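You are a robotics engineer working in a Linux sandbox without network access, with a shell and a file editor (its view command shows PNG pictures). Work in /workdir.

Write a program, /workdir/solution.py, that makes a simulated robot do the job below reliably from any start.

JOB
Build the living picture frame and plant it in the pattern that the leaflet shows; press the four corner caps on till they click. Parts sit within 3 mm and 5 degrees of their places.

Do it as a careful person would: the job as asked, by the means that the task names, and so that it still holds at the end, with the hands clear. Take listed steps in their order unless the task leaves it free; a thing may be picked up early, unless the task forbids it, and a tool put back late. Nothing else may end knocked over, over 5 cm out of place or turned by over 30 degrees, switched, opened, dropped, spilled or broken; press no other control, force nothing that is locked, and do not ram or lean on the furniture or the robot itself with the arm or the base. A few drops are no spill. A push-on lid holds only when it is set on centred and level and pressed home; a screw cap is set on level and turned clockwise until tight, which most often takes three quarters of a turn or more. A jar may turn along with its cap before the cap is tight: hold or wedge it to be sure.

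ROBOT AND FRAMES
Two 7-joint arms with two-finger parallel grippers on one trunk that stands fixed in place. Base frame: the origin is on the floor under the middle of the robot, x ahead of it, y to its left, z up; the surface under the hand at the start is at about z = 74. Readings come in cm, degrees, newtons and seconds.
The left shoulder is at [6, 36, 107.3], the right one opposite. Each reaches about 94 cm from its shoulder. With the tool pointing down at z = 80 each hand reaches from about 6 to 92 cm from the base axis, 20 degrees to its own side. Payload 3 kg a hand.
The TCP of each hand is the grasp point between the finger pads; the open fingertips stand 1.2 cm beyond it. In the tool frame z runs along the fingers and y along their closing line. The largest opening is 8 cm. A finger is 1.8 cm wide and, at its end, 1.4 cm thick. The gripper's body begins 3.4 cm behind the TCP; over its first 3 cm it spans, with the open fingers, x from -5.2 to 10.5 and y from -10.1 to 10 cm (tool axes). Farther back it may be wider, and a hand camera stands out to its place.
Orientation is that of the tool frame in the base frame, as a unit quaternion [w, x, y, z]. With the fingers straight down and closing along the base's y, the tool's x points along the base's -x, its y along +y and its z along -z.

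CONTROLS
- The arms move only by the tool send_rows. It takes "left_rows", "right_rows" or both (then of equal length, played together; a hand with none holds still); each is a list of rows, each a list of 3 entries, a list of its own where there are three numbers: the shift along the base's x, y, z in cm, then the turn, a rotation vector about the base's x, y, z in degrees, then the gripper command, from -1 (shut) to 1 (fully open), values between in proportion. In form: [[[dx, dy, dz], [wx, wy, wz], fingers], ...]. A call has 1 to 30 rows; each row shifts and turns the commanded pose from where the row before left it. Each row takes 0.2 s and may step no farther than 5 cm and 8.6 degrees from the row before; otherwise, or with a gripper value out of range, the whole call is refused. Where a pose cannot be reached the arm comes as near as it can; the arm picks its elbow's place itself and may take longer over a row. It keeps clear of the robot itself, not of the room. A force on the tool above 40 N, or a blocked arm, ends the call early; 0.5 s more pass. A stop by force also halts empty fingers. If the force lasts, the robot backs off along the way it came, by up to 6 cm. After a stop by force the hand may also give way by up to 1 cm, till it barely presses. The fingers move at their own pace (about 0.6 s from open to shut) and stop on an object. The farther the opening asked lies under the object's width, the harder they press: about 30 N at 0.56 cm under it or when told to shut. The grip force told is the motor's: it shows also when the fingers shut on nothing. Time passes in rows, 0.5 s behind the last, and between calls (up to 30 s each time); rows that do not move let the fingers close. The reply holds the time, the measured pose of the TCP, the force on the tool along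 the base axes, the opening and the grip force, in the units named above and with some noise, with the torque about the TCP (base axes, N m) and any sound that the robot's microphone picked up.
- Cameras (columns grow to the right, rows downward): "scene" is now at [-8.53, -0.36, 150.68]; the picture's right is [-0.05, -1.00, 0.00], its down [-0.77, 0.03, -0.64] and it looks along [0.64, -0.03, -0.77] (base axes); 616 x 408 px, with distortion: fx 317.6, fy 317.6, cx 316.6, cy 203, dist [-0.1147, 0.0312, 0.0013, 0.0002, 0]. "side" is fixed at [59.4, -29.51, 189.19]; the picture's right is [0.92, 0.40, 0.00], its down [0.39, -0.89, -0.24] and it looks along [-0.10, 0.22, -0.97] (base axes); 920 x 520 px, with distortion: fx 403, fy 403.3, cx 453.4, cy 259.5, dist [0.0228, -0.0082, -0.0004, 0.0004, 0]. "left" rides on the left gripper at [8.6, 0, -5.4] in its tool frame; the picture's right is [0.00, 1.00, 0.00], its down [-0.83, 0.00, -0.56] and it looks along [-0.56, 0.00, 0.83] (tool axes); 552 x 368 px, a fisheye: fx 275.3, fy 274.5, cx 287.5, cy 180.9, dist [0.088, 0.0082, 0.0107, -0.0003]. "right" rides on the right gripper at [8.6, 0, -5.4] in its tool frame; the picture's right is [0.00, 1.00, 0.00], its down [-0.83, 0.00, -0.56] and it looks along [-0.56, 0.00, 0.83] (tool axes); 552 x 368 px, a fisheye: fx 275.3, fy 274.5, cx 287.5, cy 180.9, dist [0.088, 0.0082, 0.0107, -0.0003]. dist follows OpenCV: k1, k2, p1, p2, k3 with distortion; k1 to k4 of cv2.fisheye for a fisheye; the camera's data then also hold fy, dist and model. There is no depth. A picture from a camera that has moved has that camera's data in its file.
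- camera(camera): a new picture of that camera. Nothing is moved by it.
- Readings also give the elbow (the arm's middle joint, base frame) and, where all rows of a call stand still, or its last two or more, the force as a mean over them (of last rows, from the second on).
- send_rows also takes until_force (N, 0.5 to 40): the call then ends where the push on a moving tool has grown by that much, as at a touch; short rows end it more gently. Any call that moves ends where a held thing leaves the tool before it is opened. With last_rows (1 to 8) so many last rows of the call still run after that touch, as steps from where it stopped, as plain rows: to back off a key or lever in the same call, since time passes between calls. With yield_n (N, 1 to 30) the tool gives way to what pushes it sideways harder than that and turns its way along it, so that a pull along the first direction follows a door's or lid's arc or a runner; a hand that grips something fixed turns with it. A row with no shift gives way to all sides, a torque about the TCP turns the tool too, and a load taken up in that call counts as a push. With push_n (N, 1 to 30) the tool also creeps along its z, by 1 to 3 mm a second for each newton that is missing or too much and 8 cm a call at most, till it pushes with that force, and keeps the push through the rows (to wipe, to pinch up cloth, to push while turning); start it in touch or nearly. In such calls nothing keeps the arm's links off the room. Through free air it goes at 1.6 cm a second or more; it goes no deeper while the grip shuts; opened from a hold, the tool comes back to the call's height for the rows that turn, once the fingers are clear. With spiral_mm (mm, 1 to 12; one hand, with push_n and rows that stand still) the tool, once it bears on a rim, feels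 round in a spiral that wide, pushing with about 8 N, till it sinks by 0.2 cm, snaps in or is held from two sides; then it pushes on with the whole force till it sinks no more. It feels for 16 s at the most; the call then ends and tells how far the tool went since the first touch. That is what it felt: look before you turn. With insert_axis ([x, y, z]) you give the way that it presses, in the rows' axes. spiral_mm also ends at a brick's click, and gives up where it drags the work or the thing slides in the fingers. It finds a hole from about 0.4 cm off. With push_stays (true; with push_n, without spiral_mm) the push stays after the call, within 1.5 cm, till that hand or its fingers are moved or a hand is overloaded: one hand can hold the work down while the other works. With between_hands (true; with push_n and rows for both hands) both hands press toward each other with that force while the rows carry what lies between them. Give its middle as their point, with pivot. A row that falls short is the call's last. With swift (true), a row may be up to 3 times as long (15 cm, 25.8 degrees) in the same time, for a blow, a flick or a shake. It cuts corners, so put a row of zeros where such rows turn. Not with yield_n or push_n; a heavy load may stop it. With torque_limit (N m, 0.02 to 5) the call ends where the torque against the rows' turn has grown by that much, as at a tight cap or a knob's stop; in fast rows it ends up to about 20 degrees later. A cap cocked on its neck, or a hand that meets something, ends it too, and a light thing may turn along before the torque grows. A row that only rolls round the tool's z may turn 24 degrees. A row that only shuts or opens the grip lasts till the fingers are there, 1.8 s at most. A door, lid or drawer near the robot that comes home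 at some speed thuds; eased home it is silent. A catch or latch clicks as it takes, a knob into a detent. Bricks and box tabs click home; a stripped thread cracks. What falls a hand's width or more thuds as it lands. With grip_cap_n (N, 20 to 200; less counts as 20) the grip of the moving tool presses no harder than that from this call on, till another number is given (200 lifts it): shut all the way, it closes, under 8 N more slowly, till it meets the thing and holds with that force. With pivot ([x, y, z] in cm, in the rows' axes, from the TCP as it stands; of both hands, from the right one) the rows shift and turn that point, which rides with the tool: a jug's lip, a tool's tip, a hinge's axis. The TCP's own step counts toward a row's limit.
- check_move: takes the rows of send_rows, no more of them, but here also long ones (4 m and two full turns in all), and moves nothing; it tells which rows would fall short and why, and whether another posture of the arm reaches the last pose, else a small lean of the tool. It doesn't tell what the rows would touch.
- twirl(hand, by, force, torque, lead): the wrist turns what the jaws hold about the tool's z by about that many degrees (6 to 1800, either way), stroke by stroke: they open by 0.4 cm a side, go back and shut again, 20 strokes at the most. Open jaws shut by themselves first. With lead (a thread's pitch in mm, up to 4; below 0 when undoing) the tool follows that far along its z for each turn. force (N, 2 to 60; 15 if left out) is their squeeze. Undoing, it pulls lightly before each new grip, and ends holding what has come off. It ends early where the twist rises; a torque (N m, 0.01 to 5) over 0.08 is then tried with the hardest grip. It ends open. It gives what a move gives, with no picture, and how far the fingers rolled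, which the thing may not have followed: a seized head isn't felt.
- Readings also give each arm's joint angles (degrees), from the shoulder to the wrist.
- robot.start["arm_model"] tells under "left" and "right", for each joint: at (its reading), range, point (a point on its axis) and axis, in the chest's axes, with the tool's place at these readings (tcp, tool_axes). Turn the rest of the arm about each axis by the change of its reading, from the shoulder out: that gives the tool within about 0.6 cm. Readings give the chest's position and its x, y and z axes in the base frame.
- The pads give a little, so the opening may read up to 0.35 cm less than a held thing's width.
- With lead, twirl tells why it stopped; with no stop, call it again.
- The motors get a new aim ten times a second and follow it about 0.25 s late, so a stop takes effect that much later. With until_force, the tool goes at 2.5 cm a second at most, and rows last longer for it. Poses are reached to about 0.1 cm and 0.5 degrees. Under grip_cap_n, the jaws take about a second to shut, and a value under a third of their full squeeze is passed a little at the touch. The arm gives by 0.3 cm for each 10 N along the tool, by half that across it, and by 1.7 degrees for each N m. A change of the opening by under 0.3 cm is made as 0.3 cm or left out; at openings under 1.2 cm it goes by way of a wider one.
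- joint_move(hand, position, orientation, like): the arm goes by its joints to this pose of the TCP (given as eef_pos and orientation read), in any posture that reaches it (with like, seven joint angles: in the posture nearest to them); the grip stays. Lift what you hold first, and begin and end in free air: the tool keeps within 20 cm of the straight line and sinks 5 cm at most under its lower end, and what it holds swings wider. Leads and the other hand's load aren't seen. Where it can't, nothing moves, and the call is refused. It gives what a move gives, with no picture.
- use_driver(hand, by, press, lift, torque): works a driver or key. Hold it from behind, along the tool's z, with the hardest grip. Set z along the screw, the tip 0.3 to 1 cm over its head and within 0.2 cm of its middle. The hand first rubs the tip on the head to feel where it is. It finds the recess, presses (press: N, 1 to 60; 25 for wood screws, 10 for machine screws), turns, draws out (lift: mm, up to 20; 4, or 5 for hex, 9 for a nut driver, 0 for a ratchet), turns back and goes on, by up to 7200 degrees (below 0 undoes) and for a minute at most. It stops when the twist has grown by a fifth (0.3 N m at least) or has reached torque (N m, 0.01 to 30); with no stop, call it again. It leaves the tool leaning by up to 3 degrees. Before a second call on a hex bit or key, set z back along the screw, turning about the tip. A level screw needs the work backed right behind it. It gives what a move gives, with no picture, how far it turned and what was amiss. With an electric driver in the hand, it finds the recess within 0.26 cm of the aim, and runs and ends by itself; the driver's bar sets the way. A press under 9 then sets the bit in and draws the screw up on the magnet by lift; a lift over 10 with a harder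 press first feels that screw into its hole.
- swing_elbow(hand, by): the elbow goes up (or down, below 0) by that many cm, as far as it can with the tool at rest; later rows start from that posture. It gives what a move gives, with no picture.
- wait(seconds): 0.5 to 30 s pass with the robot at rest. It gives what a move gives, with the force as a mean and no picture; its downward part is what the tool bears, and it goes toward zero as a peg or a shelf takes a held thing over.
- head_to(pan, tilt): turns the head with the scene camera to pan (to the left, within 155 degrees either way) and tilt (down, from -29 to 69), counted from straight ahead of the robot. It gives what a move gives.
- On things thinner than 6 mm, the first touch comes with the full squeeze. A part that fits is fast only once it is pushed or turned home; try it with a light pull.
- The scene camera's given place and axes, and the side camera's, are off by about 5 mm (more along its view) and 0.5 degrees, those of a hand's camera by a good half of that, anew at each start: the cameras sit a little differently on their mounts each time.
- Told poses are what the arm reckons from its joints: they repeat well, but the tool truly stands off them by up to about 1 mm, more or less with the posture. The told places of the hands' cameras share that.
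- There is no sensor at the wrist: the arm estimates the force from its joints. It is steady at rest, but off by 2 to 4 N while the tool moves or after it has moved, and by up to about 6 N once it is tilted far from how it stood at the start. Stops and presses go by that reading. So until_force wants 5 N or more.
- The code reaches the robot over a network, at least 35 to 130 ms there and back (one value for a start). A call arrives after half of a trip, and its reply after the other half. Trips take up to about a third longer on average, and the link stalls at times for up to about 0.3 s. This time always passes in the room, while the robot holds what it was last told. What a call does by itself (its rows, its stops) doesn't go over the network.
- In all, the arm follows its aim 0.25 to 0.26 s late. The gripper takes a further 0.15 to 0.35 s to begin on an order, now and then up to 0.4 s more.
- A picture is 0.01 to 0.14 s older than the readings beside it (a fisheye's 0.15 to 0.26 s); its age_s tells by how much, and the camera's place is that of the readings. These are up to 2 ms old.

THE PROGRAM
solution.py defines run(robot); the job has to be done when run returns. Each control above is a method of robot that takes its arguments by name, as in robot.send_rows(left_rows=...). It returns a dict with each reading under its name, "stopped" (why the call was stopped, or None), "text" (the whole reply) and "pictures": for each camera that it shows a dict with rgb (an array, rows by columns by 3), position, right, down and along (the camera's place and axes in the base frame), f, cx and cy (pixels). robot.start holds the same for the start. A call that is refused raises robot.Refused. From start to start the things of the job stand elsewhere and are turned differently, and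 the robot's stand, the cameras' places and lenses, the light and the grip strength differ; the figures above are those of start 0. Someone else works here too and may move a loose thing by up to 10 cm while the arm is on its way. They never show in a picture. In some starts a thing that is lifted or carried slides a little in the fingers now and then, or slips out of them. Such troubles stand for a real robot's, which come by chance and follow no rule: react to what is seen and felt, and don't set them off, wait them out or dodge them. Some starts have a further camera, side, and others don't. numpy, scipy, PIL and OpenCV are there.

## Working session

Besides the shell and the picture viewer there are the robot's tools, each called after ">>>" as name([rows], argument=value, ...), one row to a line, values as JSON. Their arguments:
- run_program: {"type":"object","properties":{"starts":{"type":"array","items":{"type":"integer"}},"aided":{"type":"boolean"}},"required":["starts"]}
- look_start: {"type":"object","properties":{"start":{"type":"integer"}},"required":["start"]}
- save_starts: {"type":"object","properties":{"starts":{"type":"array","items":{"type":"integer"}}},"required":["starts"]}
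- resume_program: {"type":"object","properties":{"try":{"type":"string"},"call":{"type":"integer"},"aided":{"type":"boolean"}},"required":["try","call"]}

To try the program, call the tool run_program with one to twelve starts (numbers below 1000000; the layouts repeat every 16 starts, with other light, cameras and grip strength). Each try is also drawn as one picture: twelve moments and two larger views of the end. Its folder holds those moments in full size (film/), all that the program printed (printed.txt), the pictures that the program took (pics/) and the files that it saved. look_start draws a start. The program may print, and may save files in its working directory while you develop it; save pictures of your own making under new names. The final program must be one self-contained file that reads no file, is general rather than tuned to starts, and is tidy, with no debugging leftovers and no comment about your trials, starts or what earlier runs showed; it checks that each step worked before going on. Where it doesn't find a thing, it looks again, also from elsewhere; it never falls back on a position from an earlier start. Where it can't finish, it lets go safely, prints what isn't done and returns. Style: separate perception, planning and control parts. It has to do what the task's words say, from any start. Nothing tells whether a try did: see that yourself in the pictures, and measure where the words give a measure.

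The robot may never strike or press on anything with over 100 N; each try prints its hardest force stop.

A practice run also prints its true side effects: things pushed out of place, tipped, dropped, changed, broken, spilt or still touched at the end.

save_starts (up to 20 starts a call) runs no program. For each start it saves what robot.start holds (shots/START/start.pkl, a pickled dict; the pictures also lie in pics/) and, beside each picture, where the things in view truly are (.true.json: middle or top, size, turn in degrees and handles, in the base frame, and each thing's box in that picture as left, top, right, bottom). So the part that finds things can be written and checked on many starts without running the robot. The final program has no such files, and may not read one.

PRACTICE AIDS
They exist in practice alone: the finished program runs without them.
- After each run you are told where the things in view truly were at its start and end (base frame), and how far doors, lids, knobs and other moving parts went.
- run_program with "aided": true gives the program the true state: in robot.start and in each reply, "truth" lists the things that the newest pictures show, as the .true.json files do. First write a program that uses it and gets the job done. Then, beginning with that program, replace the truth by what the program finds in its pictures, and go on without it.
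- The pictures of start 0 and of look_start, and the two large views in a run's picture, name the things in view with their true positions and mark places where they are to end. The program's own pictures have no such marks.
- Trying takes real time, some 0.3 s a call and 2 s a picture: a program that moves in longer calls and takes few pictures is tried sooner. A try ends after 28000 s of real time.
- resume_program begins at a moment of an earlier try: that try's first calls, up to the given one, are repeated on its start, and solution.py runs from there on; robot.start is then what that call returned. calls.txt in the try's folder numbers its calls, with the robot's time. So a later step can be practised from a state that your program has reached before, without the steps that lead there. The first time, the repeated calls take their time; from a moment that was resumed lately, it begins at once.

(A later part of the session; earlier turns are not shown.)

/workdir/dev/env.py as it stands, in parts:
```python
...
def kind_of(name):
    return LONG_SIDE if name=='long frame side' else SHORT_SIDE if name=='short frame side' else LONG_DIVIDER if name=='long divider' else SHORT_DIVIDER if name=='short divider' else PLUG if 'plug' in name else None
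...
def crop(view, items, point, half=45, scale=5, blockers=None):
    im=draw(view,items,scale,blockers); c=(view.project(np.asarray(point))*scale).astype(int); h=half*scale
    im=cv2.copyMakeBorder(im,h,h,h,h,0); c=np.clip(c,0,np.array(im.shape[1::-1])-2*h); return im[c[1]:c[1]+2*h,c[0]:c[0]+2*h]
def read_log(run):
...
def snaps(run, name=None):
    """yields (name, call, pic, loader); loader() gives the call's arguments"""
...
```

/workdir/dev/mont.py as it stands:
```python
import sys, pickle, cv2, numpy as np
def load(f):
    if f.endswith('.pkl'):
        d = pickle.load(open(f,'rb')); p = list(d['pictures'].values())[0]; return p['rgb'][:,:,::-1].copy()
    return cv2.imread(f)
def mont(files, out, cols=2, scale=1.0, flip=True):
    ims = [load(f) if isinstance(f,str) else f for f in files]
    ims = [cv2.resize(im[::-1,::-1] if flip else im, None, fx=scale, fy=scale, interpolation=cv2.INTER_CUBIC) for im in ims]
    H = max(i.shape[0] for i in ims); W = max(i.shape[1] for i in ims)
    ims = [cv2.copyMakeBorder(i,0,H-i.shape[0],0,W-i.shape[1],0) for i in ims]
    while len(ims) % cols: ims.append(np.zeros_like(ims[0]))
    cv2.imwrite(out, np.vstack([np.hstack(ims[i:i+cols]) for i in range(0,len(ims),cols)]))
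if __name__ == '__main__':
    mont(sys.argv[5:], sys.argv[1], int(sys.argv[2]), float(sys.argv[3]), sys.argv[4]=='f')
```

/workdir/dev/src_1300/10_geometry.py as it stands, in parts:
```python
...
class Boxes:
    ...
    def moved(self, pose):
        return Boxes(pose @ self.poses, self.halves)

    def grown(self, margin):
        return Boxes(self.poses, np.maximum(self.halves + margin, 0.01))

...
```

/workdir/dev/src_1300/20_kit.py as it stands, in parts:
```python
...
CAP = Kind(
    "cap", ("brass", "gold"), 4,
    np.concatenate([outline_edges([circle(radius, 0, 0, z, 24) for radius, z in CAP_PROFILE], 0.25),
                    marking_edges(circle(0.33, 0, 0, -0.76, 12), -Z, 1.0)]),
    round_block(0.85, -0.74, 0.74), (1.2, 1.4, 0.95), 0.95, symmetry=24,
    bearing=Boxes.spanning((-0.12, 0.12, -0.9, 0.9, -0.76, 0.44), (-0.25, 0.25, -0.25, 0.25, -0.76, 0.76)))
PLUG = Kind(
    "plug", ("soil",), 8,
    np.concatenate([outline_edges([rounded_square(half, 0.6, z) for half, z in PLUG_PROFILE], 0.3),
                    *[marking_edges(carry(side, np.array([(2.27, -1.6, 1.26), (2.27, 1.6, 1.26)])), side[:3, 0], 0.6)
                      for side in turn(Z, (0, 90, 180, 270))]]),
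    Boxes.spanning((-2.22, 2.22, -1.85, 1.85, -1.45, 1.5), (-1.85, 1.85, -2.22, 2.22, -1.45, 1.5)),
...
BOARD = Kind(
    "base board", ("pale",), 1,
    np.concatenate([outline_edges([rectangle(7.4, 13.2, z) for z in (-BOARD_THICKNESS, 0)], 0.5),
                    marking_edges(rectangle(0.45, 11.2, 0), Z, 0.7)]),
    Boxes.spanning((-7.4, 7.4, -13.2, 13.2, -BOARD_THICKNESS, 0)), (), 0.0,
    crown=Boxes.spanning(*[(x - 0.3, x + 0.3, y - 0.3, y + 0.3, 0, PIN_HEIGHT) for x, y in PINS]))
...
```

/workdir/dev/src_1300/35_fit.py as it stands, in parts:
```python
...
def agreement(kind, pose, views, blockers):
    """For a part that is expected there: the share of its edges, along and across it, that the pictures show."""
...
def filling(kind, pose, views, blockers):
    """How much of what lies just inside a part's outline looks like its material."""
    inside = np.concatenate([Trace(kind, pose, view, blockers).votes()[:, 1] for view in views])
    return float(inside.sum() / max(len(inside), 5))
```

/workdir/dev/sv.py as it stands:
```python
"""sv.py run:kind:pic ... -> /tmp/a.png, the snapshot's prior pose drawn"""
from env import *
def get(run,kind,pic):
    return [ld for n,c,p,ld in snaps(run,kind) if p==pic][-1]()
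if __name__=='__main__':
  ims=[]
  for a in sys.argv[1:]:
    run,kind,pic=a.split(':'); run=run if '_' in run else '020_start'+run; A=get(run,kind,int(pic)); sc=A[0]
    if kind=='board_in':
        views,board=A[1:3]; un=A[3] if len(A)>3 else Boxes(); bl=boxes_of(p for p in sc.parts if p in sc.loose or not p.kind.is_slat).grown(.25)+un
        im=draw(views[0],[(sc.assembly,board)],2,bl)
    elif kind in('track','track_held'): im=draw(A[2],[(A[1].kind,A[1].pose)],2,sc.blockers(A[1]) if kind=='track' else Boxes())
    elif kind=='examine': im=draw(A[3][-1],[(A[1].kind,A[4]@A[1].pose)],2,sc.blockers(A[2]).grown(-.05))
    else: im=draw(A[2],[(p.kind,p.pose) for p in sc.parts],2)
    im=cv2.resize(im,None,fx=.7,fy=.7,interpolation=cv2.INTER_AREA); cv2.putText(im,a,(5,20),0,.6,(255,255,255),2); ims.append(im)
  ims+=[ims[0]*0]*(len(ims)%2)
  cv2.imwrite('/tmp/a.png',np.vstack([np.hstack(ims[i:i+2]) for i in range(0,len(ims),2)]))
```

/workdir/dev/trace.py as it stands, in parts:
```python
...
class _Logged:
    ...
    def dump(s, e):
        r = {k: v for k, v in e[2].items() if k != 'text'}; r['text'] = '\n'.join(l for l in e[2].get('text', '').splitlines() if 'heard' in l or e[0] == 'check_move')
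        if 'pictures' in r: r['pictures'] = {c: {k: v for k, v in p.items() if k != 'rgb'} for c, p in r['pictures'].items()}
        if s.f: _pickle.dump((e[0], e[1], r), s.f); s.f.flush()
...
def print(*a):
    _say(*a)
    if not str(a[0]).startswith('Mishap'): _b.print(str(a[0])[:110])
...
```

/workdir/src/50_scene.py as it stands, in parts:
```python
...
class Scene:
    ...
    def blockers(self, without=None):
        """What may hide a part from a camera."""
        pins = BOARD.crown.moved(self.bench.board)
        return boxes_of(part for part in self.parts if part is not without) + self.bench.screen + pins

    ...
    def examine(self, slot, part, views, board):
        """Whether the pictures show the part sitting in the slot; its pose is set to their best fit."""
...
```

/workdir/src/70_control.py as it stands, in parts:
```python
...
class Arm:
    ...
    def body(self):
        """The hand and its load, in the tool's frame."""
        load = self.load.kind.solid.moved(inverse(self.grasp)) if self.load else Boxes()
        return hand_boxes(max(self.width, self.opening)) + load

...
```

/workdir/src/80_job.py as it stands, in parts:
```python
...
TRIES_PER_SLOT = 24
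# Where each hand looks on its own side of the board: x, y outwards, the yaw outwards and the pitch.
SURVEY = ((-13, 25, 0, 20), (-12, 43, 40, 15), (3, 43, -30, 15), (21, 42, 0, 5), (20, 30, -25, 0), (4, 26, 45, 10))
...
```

```bash
cd /workdir; for s in 66 68 70; do echo "== $s"; grep -E 'INJECT|Mishap|search|PLAN' runs/033_start$s/trace.txt | awk '/INJECT/{n=5} n>0{print; n--}' | grep -v 'on purpose' | sed 's/ of the board//; s/ MB.*//' | cut -c1-140; done; ls runs/033_start64/film | tr '\n' ' '; cd dev; python3 - <<'E'
from sv import *
ims=[]
for run,p in (('033_start64',133),('033_start65',134),('033_start72',105)):
    sc,views,lo,hi=get(run,'search',p)
    ims.append(np.hstack([crop(v,[],sc.bench.board[:3,3]+Z*3,150,1) for v in views[:4]]))
cv2.imwrite('/tmp/a.png',np.vstack(ims))
E
```

```text
== 66
[153 p32 260s] INJECT short side  [-6.41 -1.76 13.13]
[167 p36 282s] search 2.2s dropped [] new [] missing ['short side']
[204 p46 336s] search 4.3s dropped [] new ['short side [59.2, 3.7, 80.6] t38'] missing []
[204 p46 336s] PLAN 0.5s short side [59.2, 3.7, 80.6] t38 -> short side at x 0.0, y 12.3 l c1.5 o4.2 k0 g[0.9, -0.0, 0.9] yaw -0>0 tilt 28>1
[289 p58 477s] INJECT cap  [4.66 7.78 8.64]
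[304 p62 496s] search 1.4s dropped [] new ['cap [63.0, 11.8, 76.9] t0'] missing []
[304 p62 496s] PLAN 2.1s cap [63.0, 11.8, 76.9] t0 -> cap at x 6.4, y 12.2 l c1.4 o4.0 k0 g[-0.2, 0.1, 0.8] yaw 25>-15 tilt 0>0
[329 p64 540s] PLAN 3.9s cap [66.6, -23.9, 75.7] t0 -> cap at x 6.4, y -12.2 r c1.3 o4.0 k0 g[0.0, -0.0, 0.8] yaw 5>30 tilt 0>0
[568 p93 914s] INJECT plug blue [2.86 2.97 9.86]
[583 p97 936s] search 0.4s dropped [] new ['blue plug [65.1, 8.3, 77.6] t0'] missing []
[583 p97 936s] PLAN 0.2s gold plug [68.6, 32.5, 76.4] t0 -> gold plug at x 2.9, y -2.9 l c0.9 o6.7 k0 g[-0.0, 0.0, 1.8] yaw 17>-90 tilt 0>0
[610 p102 982s] PLAN 0.2s green plug [68.4, 44.8, 76.4] t0 -> green plug at x 2.9, y -8.7 l c1.0 o6.7 k0 g[0.0, 0.0, 1.8] yaw -20>-90 tilt 0
[755 p127 1205s] INJECT plug blue [-1.56 -0.2   9.85]
[769 p131 1226s] search 1.9s dropped [] new [] missing ['plug']
[800 p141 1274s] search 4.7s dropped [] new [] missing ['plug']
[832 p151 1321s] search 3.7s dropped [] new [] missing ['plug']
== 68
[270 p46 421s] INJECT cap  [-4.51  5.47  8.63]
[284 p50 444s] search 0.7s dropped [] new [] missing ['cap']
[317 p60 491s] search 3.6s dropped [] new ['cap [52.7, 10.9, 76.9] t180'] missing []
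[317 p60 491s] PLAN 21.0s cap [52.7, 10.9, 76.9] t180 -> None l c5.8 o4.0 k0 g[0.6, -0.4, -0.9] yaw -176>-101 tilt 10>10
[509 p87 876s] INJECT short divider  [-1.85 -5.8   9.07]
[524 p91 893s] search 0.9s dropped [] new ['short divider [57.2, -0.3, 77.8] t0'] missing []
[524 p91 893s] PLAN 0.3s purple plug [72.9, 48.2, 76.5] t0 -> purple plug at x 2.9, y 8.7 l c0.7 o6.7 k0 g[0.0, 0.0, 1.8] yaw 16>-0 tilt 0>0
[556 p96 944s] PLAN 0.2s blue plug [73.4, 33.7, 76.4] t0 -> blue plug at x 2.9, y 2.9 l c0.9 o6.7 k0 g[0.0, 0.0, 1.8] yaw -25>-90 tilt 0>0
[625 p108 1045s] INJECT plug green [ 2.78 -7.63  9.84]
[639 p112 1066s] search 0.4s dropped [] new ['green plug [60.1, -3.2, 77.6] t0'] missing []
[639 p112 1066s] PLAN 0.1s green plug [54.6, 52.0, 76.1] t9 -> green plug at x -2.9, y 8.7 l c1.2 o6.7 k0 g[0.0, 0.0, 1.8] yaw -59>-0 tilt 9
[659 p115 1104s] Mishap: the green plug at x -2.9, y 8.7 may hang askew and has to be taken anew.
[770 p137 1262s] INJECT plug blue [-2.79  1.14  9.84]
[783 p141 1279s] search 1.9s dropped [] new [] missing ['plug']
[815 p151 1326s] search 4.6s dropped [] new [] missing ['plug']
[850 p161 1376s] search 4.4s dropped [] new [] missing ['plug']
== 70
[155 p32 261s] INJECT short side  [-4.57 -5.37 13.43]
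[170 p36 285s] search 1.9s dropped [] new [] missing ['short side']
[206 p46 337s] search 4.7s dropped [] new [] missing ['short side']
[239 p56 387s] search 4.8s dropped [] new [] missing ['short side']
[540 p114 906s] INJECT cap  [-6.4  12.2   8.74]
[556 p118 932s] search 0.7s dropped [] new ['cap [60.9, 17.9, 80.9] t0'] missing []
[556 p118 932s] PLAN 0.0s cap [60.9, 17.9, 80.9] t0 -> cap at x -6.4, y 12.2 PRESS
[559 p118 946s] PLAN 0.9s cap [62.3, -40.7, 74.8] t0 -> cap at x -6.4, y -12.2 r c1.8 o4.0 k0 g[-0.3, 0.1, 0.8] yaw 90>29 tilt 0>0
[828 p158 1353s] INJECT plug green [-2.93  8.67  9.84]
[844 p162 1374s] search 0.4s dropped [] new ['green plug [64.4, 14.3, 77.6] t0'] missing []
[844 p162 1374s] PLAN 0.1s gold plug [83.1, 44.3, 76.5] t0 -> gold plug at x -2.9, y 2.9 l c2.6 o6.7 k0 g[0.0, 0.3, 1.8] yaw -18>-1 tilt 10>
[871 p167 1417s] PLAN 0.1s blue plug [84.3, 31.7, 76.5] t0 -> blue plug at x -2.9, y -2.9 l c3.2 o6.7 k0 g[0.0, 0.3, 1.8] yaw -48>-90 tilt 1
[914 p174 1482s] INJECT plug purple [2.12 5.07 9.85]
[929 p178 1503s] search 1.5s dropped [] new [] missing ['plug']
[962 p188 1552s] search 4.3s dropped [] new [] missing ['plug']
[994 p198 1599s] search 3.8s dropped [] new [] missing ['plug']
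00_0s.png 01_80s.png 02_168s.png 03_326s.png 04_509s.png 05_866s.png 06_1065s.png 07_1458s.png 08_1796s.png 09_2468s.png 10_2882s.png 11_3085s.png 
```

View /tmp/a.png

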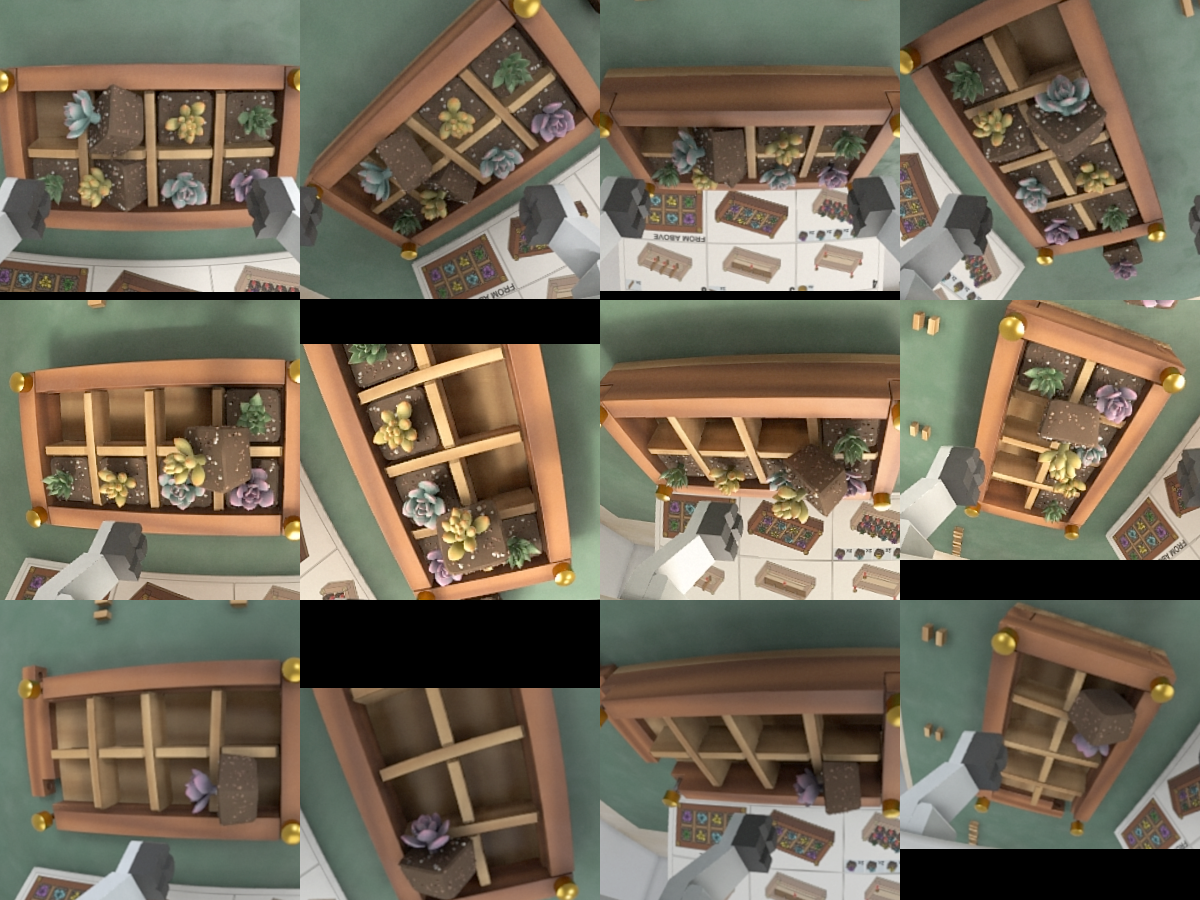

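```bash
cd /workdir/dev; cat > q8.py <<'E'
from env import *
import sys
rows=[]
for run in sorted(os.path.basename(r) for a in sys.argv[2:] for r in glob.glob(f'/workdir/runs/{a}*')):
    L=read_log(run); pics=[r for n,kw,r in L if n=='camera']; k=0
    for n,c,p,ld in snaps(run,'examine'):
        if p>230: break
        sc,slot,part,views,board=ld(); kind=slot.kind
        if kind is CAP: continue
        seat=board@slot.pose
        T=[t for v in views for t in pics[v.pic-1].get('truth') or [] if kind_of(t['name']) is kind]
        want=seat[:3,3]+(Z*1.43 if kind is PLUG else 0)
        t=min(T,key=lambda t:np.linalg.norm(t['centre']-want),default=None)
        d=np.linalg.norm(t['centre']-want) if t else 9; ok=d<.6 and t['tilt']<4
        res=sc.examine(slot,part,views,board)
        bl=sc.blockers(part).grown(-0.05) + BOARD.body.grown(-0.05).moved(board)
        rows.append((run,p,kind.name,len(views),ok,bool(res),agreement(kind,part.pose,views,bl),filling(kind,part.pose,views,bl),d,t and t['tilt']))
pickle.dump(rows,open(sys.argv[1],'wb'))
E
(python3 q8.py /tmp/a.pkl 033 029 > /tmp/o1.txt 2>&1 &  python3 q8.py /tmp/b.pkl 032 028 > /tmp/o2.txt 2>&1; wait); cat /tmp/o1.txt /tmp/o2.txt; python3 - <<'E'
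import pickle, numpy as np
R=pickle.load(open('/tmp/a.pkl','rb'))+pickle.load(open('/tmp/b.pkl','rb'))
for k in sorted({r[2] for r in R}):
    for multi in (0,1):
        g=np.array([r[6:8] for r in R if r[2]==k and r[4] and (r[3]>1)==multi])
        if len(g): print(k,'multi' if multi else 'one',len(g),'agree',np.percentile(g[:,0],(0,2,10,50)).round(2),'fill',np.percentile(g[:,1],(0,2,10,50)).round(2))
for r in R:
    if r[4]!=r[5] or (not r[4] and r[6]>.55): print(*r[:6],'%.2f %.2f %.1f'%r[6:9],r[9])
E
```

```text
long divider one 29 agree [0.9  0.9  0.92 0.95] fill [0.49 0.62 0.81 0.91]
long divider multi 2 agree [0.87 0.87 0.87 0.88] fill [0.53 0.53 0.56 0.72]
long side one 60 agree [0.77 0.89 0.92 0.95] fill [0.67 0.69 0.8  0.93]
long side multi 24 agree [0.8  0.82 0.84 0.88] fill [0.76 0.79 0.84 0.89]
plug one 214 agree [0.49 0.66 0.72 0.82] fill [0.59 0.68 0.78 0.88]
plug multi 6 agree [0.63 0.63 0.65 0.8 ] fill [0.63 0.63 0.64 0.84]
short divider one 86 agree [0.85 0.87 0.9  0.96] fill [0.14 0.31 0.54 0.72]
short divider multi 5 agree [0.78 0.79 0.82 0.89] fill [0.39 0.39 0.41 0.49]
short side one 58 agree [0.92 0.92 0.94 0.96] fill [0.14 0.18 0.46 0.79]
short side multi 8 agree [0.91 0.91 0.91 0.94] fill [0.5 0.5 0.5 0.8]
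029_start41 46 short side 1 True False 0.94 0.14 0.1 0
033_start64 107 plug 4 False True 0.81 0.57 1.1 44
033_start64 133 plug 4 False False 0.77 0.51 2.4 65
033_start64 143 plug 4 False False 0.60 0.55 2.4 65
033_start64 153 plug 4 False False 0.74 0.65 2.4 65
033_start64 167 plug 2 False False 0.79 0.27 1.9 80
033_start64 167 plug 3 False False 0.77 0.01 5.1 80
033_start64 171 plug 4 False False 0.77 0.46 1.9 80
033_start64 181 plug 4 False False 0.57 0.53 1.9 80
033_start64 190 plug 4 False False 0.68 0.60 1.9 80
033_start64 200 plug 4 False False 0.60 0.55 1.9 80
033_start64 210 plug 4 False False 0.67 0.57 1.9 80
033_start64 214 plug 4 False False 0.59 0.51 1.9 80
033_start64 224 plug 4 False False 0.58 0.52 1.9 80
033_start65 108 plug 4 False False 0.64 0.14 5.9 0
033_start65 134 plug 4 False False 0.59 0.17 5.4 44
033_start65 144 plug 4 False False 0.71 0.16 5.4 44
033_start65 154 plug 4 False False 0.72 0.12 5.4 44
033_start65 167 plug 2 False False 0.79 0.01 5.8 0
033_start65 177 plug 4 False True 0.58 0.53 2.2 80
033_start66 115 plug 1 False False 0.89 0.01 5.8 0
033_start66 131 plug 4 False False 0.71 0.44 2.1 74
033_start66 141 plug 4 False False 0.68 0.49 2.1 74
033_start66 151 plug 4 False False 0.63 0.65 2.1 74
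033_start66 166 plug 3 False False 0.72 0.33 2.1 73
033_start66 166 plug 4 False False 0.79 0.07 5.2 73
033_start66 170 plug 4 False False 0.72 0.48 2.1 73
033_start66 180 plug 4 False False 0.60 0.54 2.1 73
033_start66 190 plug 5 False False 0.65 0.53 2.1 73
033_start66 202 plug 4 False False 0.85 0.35 2.0 73
033_start66 202 plug 4 False False 0.61 0.12 5.2 73
033_start66 206 plug 4 False False 0.71 0.50 2.0 73
033_start66 216 plug 4 False False 0.63 0.61 2.0 73
033_start66 225 plug 4 False False 0.56 0.64 2.0 73
033_start68 91 short divider 4 False True 0.58 0.72 2.0 21
033_start68 119 plug 2 False False 0.68 0.00 5.7 0
033_start68 134 plug 1 True False 0.67 0.63 0.1 0
033_start68 151 plug 4 False False 0.57 0.62 2.6 85
033_start68 168 plug 2 False False 0.55 0.38 1.9 91
033_start68 168 plug 3 False False 0.78 0.04 5.5 91
033_start68 172 plug 4 False False 0.58 0.56 1.9 91
033_start68 192 plug 5 False False 0.57 0.50 1.9 91
033_start68 199 plug 2 False False 0.59 0.39 1.8 90
033_start68 199 plug 3 False False 0.66 0.08 5.6 90
033_start68 223 plug 5 False False 0.55 0.48 1.8 90
033_start70 82 short side 1 False False 0.84 0.34 1.5 5
033_start70 83 short side 2 False False 0.90 0.55 1.5 5
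033_start70 84 short side 3 False False 0.78 0.66 1.5 5
033_start70 88 short side 4 False True 0.62 0.62 1.5 5
033_start70 178 plug 4 False False 0.83 0.12 5.7 0
033_start70 188 plug 4 False False 0.74 0.27 5.7 0
033_start70 198 plug 5 False False 0.64 0.29 5.7 0
033_start70 202 plug 4 False False 0.60 0.40 5.7 0
033_start70 212 plug 4 False False 0.62 0.29 5.7 0
033_start70 222 plug 5 False False 0.61 0.29 5.7 0
033_start70 226 plug 4 False False 0.61 0.41 5.7 0
033_start72 42 short side 4 False True 0.53 0.39 4.4 109
033_start72 105 plug 4 False False 0.56 0.51 2.8 83
033_start72 115 plug 6 False False 0.65 0.41 2.8 83
033_start72 123 plug 1 False False 0.61 0.00 3.8 85
033_start72 146 plug 1 False False 0.76 0.08 3.9 85
033_start72 186 plug 1 False False 0.68 0.02 3.8 85
033_start72 210 plug 2 False False 0.86 0.01 3.8 85
033_start72 222 plug 1 False False 0.87 0.07 3.9 85
028_start63 36 short side 1 True False 0.94 0.29 0.1 0
032_start41 36 short side 1 True False 0.95 0.16 0.1 0
032_start41 124 short divider 1 True False 0.96 0.25 0.0 0
032_start41 129 short divider 1 True False 0.97 0.14 0.1 0
032_start41 139 plug 1 True False 0.78 0.69 0.1 0
032_start41 146 plug 1 False False 0.86 0.00 5.9 0
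032_start41 169 plug 4 False False 0.69 0.05 5.7 0
032_start41 198 plug 4 False False 0.75 0.04 5.7 0
032_start55 88 plug 4 False False 0.88 0.02 11.6 0
032_start56 37 short side 1 True False 0.92 0.83 0.4 0
032_start56 38 short side 2 True False 0.92 0.88 0.4 0
032_start56 39 short side 3 True False 0.91 0.91 0.4 0
032_start59 107 plug 1 False False 0.67 0.00 5.7 0
032_start60 80 plug 1 True False 0.49 0.97 0.3 0
032_start69 77 plug 1 False False 0.87 0.00 5.9 0
032_start69 109 plug 1 False False 0.88 0.00 5.7 0
032_start69 122 plug 3 False False 0.87 0.07 5.8 0
```

```bash
cd /workdir; ls; ls dev; wc -l src/*.py
```

```text
dev
pics
runs
shots
solution.py
src
start0
anom.py
b1.py
b2.py
ba2.pkl
ba_cam.pkl
ba_tool.pkl
blk.py
build.py
c1.py
c2.py
c3.py
c4.py
cal.pkl
chk1.py
chk2.py
chk3.py
chk4.py
chk5.py
chk6.py
cmd.py
cmd2.py
colours.pkl
e1.py
ed.py
elb.py
env.py
ex1.py
ex2.py
ex3.py
ex4.py
ex5.py
ex6.py
ex7.py
ex8.py
ex9.py
exlib.py
fk.py
h1.py
h2.py
h3.py
h4.py
h5.py
judge.py
k1.py
k2.py
k3.py
k4.py
k5.py
l1.pkl
l1.py
l2.py
lg.py
lint.py
m1.py
m2.py
meas.py
mont.py
p1.py
p2.py
p3.py
p4.py
p5.py
p6.py
p7.py
p8.py
p9.py
pe2.py
plugerr.py
plughist.py
pv.py
q1.py
q2.py
q3.py
q4.py
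q5.py
q6.py
q7.py
q8.py
r1.py
r2.py
r3.py
r4.py
r5.py
r6.py
replay.py
slides.py
slips.py
src_1030
src_1200
src_1300
sv.py
t1.py
t10.py
t11.py
t12.py
t13.py
t14.py
t15.py
t2.py
t3.py
t4.py
t5.py
t6.py
t7.py
t8.py
t9.py
tr.sh
trace.py
x1.py
   176 src/10_geometry.py
   191 src/20_kit.py
   154 src/30_views.py
   158 src/35_fit.py
   150 src/40_bench.py
   206 src/45_find.py
   263 src/50_scene.py
   456 src/60_plan.py
   173 src/70_control.py
   304 src/75_skills.py
   212 src/80_job.py
  2443 total
```

```bash
cd /workdir; cat src/80_job.py
```

```text
# ======================================================================
# The job
# ======================================================================

TRIES_PER_SLOT = 24
# Where each hand looks on its own side of the board: x, y outwards, the yaw outwards and the pitch.
SURVEY = ((-13, 25, 0, 20), (-12, 43, 40, 15), (3, 43, -30, 15), (21, 42, 0, 5), (20, 30, -25, 0), (4, 26, 45, 10))


class Unfinished(Exception):
    """The job cannot be taken any further."""


def find_board(robot):
    """The board's rough pose, from the head's camera; the head turns while it is not in sight."""
    picture = robot.start["pictures"]["scene"]
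    for pan, tilt in ((0, 45), (15, 55), (-15, 55), (0, 35), (None, None)):
        if (board := spot_board(View(picture, Eye()))) is not None:
            return board
        if pan is not None:
            robot.head_to(pan=pan, tilt=tilt)
            picture = robot.camera(camera="scene")["pictures"]["scene"]
    raise Unfinished("the base board is not to be seen")


class Job:
    def __init__(self, robot):
        self.arms = [Arm(robot, "left"), Arm(robot, "right")]
        self.bench = Bench(find_board(robot))
        self.scene = Scene(self.bench)
        self.hands = Hands(self.arms, self.scene)
        self.doubts = []        # places that need a new look

    # ---------------------------------------------------------------- getting to know the place

    def measure_board(self, arm):
        """Finds the board exactly with this hand, by sight and by touch; gives its pose and the pictures."""
        views = []
        for start in (0, 25, -25):
            views += self.hands.look_around(arm, self.bench.board[:3, 3], 25, start)
            if views and (board := calibrate_on_board(self.bench.board, views)) is not None:
                self.bench.site = self.bench.board = board
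                if (level := self.hands.touch_board(arm, board)) is not None:
                    board = calibrate_on_board(raised(board, level - board[2, 3]), views, level_known=True)
                    if board is not None:
                        self.bench.site = self.bench.board = board
                        return board, views
        raise Unfinished(f"the {arm.name} hand cannot make out the base board")

    def read_leaflet(self, arm):
        for x, y, z, span, yaw in ((17, -14, 4, 22, 0), (18, -12, 5, 27, 10), (22, 0, 11, 34, 0), (18, 12, 5, 26, 0)):
            for view in self.hands.look_at(arm, carry(self.bench.site, np.array([x, y, z])), span, yaw, -10):
                if pattern := read_pattern(self.bench.leaflet, view):
                    return pattern
        raise Unfinished("the leaflet's pattern cannot be read")

    def survey_side(self, arm, turned=0):
        side = arm.reach.side
        return [view for x, y, yaw, pitch in SURVEY for view in self.hands.look_at(
            arm, carry(self.bench.site, np.array([x, side * y, 0])), 29, side * (yaw + turned), pitch)]

    def search_side(self, arm, views):
        corners = carry(self.bench.site, np.array([(-25, arm.reach.side * y, 0) for y in (-15, 59)]))[:, :2]
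        self.scene.search(views, corners.min(0), corners.max(0) + (58, 0))

    def prepare(self):
        left, right = self.arms
        boards, views = {}, {}
        for arm in self.arms:
            boards[arm], views[arm] = self.measure_board(arm)
            views[arm] += self.survey_side(arm)
        left.bias = (boards[left] - boards[right])[:3, 3]
        self.scene.adopt(self.read_leaflet(right))
        self.bench.mat = measure_mat(self.bench.site, views[left] + views[right])
        for arm in (right, left):
            self.search_side(arm, views[arm])
        self.search_everywhere(30)
        for part in self.scene.parts:
            if part.kind in (LONG_DIVIDER, SHORT_DIVIDER) and part.tilt < 10:
                self.bench.add_stand(part)

    def search_near(self, place, turned=0):
        """Looks again at the parts round a place, and for missing ones there."""
        target = np.r_[place[:2], self.bench.level]
        arm = self.hands.nearest(target)
        views = self.hands.look_around(arm, target, 26, turned)
        if len(views) > 1:
            if distance(shift(target), self.bench.board) < 16:
                board = self.scene.board_among(views, self.hands.board_for(arm))
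                self.scene.move_board(self.bench.board if board is None else shift(-arm.bias) @ board)
            self.scene.search(views, target[:2] - 19, target[:2] + 19)

    def search_everywhere(self, turned):
        """Looks over the whole bench as long as a part is missing."""
        for arm in self.arms if self.scene.missing(PLUG) else self.arms[::-1]:
            if any(map(self.scene.missing, KINDS)):
                views = self.survey_side(arm, turned) + self.hands.look_around(arm, self.bench.board[:3, 3], 28, turned)
                self.search_side(arm, views)

    # ---------------------------------------------------------------- building

    def transfer(self, plan, wary):
        hands, first, last = self.hands, plan.legs[0], plan.legs[-1]
        first_tool, goal_on_board = first.tool_at(plan.part), inverse(self.bench.board) @ last.goal
        hands.make_ready(first.arm)
        try:
            hands.pick(first, plan.part, wary)
        except Mishap:
            first.arm.reach.setbacks.append(first_tool)
            raise
        if len(plan.legs) > 1:
            hands.hand_over(*plan.legs, plan.part)
        if plan.slot:
            hands.put_in(last.arm, plan.slot, goal_on_board)
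        else:
            hands.set_down(last.arm, last.goal)
            self.doubt(plan.part.place, plan.part)

    def press(self, plan):
        plan.slot.presses += 1
        if self.hands.press(plan) and plan.slot.part:
            plan.slot.clicked = True
        else:
            plan.slot.part = None
            self.doubt(plan.part.place, plan.part)

    def doubt(self, place, part=None):
        """Notes a place for a new look, and that a part's pose is no longer known."""
        self.scene.forget(part)
        if place is not None and all(np.linalg.norm((place - other)[:2]) > 5 for other in self.doubts):
            self.doubts.append(place)

    def free_hand(self, arm):
        """Takes a hand up out of the way, and lays down what it still holds."""
        if not arm.load and arm.opening < min(arm.width + 0.3, 8.0):
            arm.set_opening(min(arm.width + 0.9, 8.0))
        low = self.bench.level + CARRY_LEVEL - arm.body.moved(arm.pose).corners()[..., 2].min()
        if low > 1:
            self.hands.back_off(arm, low)
        if part := arm.load:
            self.hands.lift_clear(arm)
            self.hands.lay_down(arm)
            self.doubt(part.place, part)

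    def take_stock(self, turned):
        """Frees the hands and clears up what is in doubt."""
        for arm in sorted(self.arms, key=lambda arm: bool(arm.load)):
            self.free_hand(arm)
        if self.doubts:
            while self.doubts:
                self.search_near(self.doubts.pop(), turned)
            self.search_everywhere(turned)

    def advance(self):
        """Works on until what is left to do changes, getting over mishaps on the way."""
        slots, wary = self.scene.open_slots, True
        for attempt in range(TRIES_PER_SLOT):
            turned = (0, 20, -20, 35)[attempt // 2 % 4]
            try:
                if attempt:
                    self.take_stock(turned)
                if self.scene.open_slots == slots:
                    plan = plan_next(self.scene, self.arms)
                    if isinstance(plan, Transfer):
                        self.transfer(plan, wary)
                    elif plan:
                        self.press(plan)
                    else:
                        self.doubt_parts_for(slots)
            except Mishap as mishap:
                print(f"Mishap: {mishap}.")
                self.doubt(mishap.place, mishap.lost)
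                wary = wary and not isinstance(mishap, Stranger)
            else:
                if self.scene.open_slots != slots:
                    return
        raise Unfinished(f"no way was found to put in the {slots[0]}")

    def doubt_parts_for(self, slots):
        """With no plan for these slots, their parts may lie otherwise than thought."""
        self.doubt(self.bench.board[:3, 3])
        for part in self.scene.loose:
            if any(slot.takes(part) for slot in slots):
                self.doubt(part.place, part)

    def build(self):
        for _ in range(2 * len(self.scene.slots)):
            if self.scene.open_slots:
                self.advance()
        if self.scene.open_slots:
            raise Unfinished("parts keep coming out of their places")

    def withdraw(self):
        for arm, step in itertools.product(self.arms * 2, (self.free_hand, self.hands.park)):
            try:
                step(arm)
            except Mishap as mishap:
                print(f"Mishap: {mishap}.")


def run(robot):
    job = None
    try:
        job = Job(robot)
        job.prepare()
        job.build()
        print("The frame is built and planted.")
    except (Unfinished, Mishap, robot.Refused) as reason:
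        undone = [str(slot) for slot in job.scene.slots if not slot.done] if job else []
        print(f"Stopped, because {reason}. Not in place: {'; '.join(undone) or 'any of the parts'}.")
    if job:
        job.withdraw()
```

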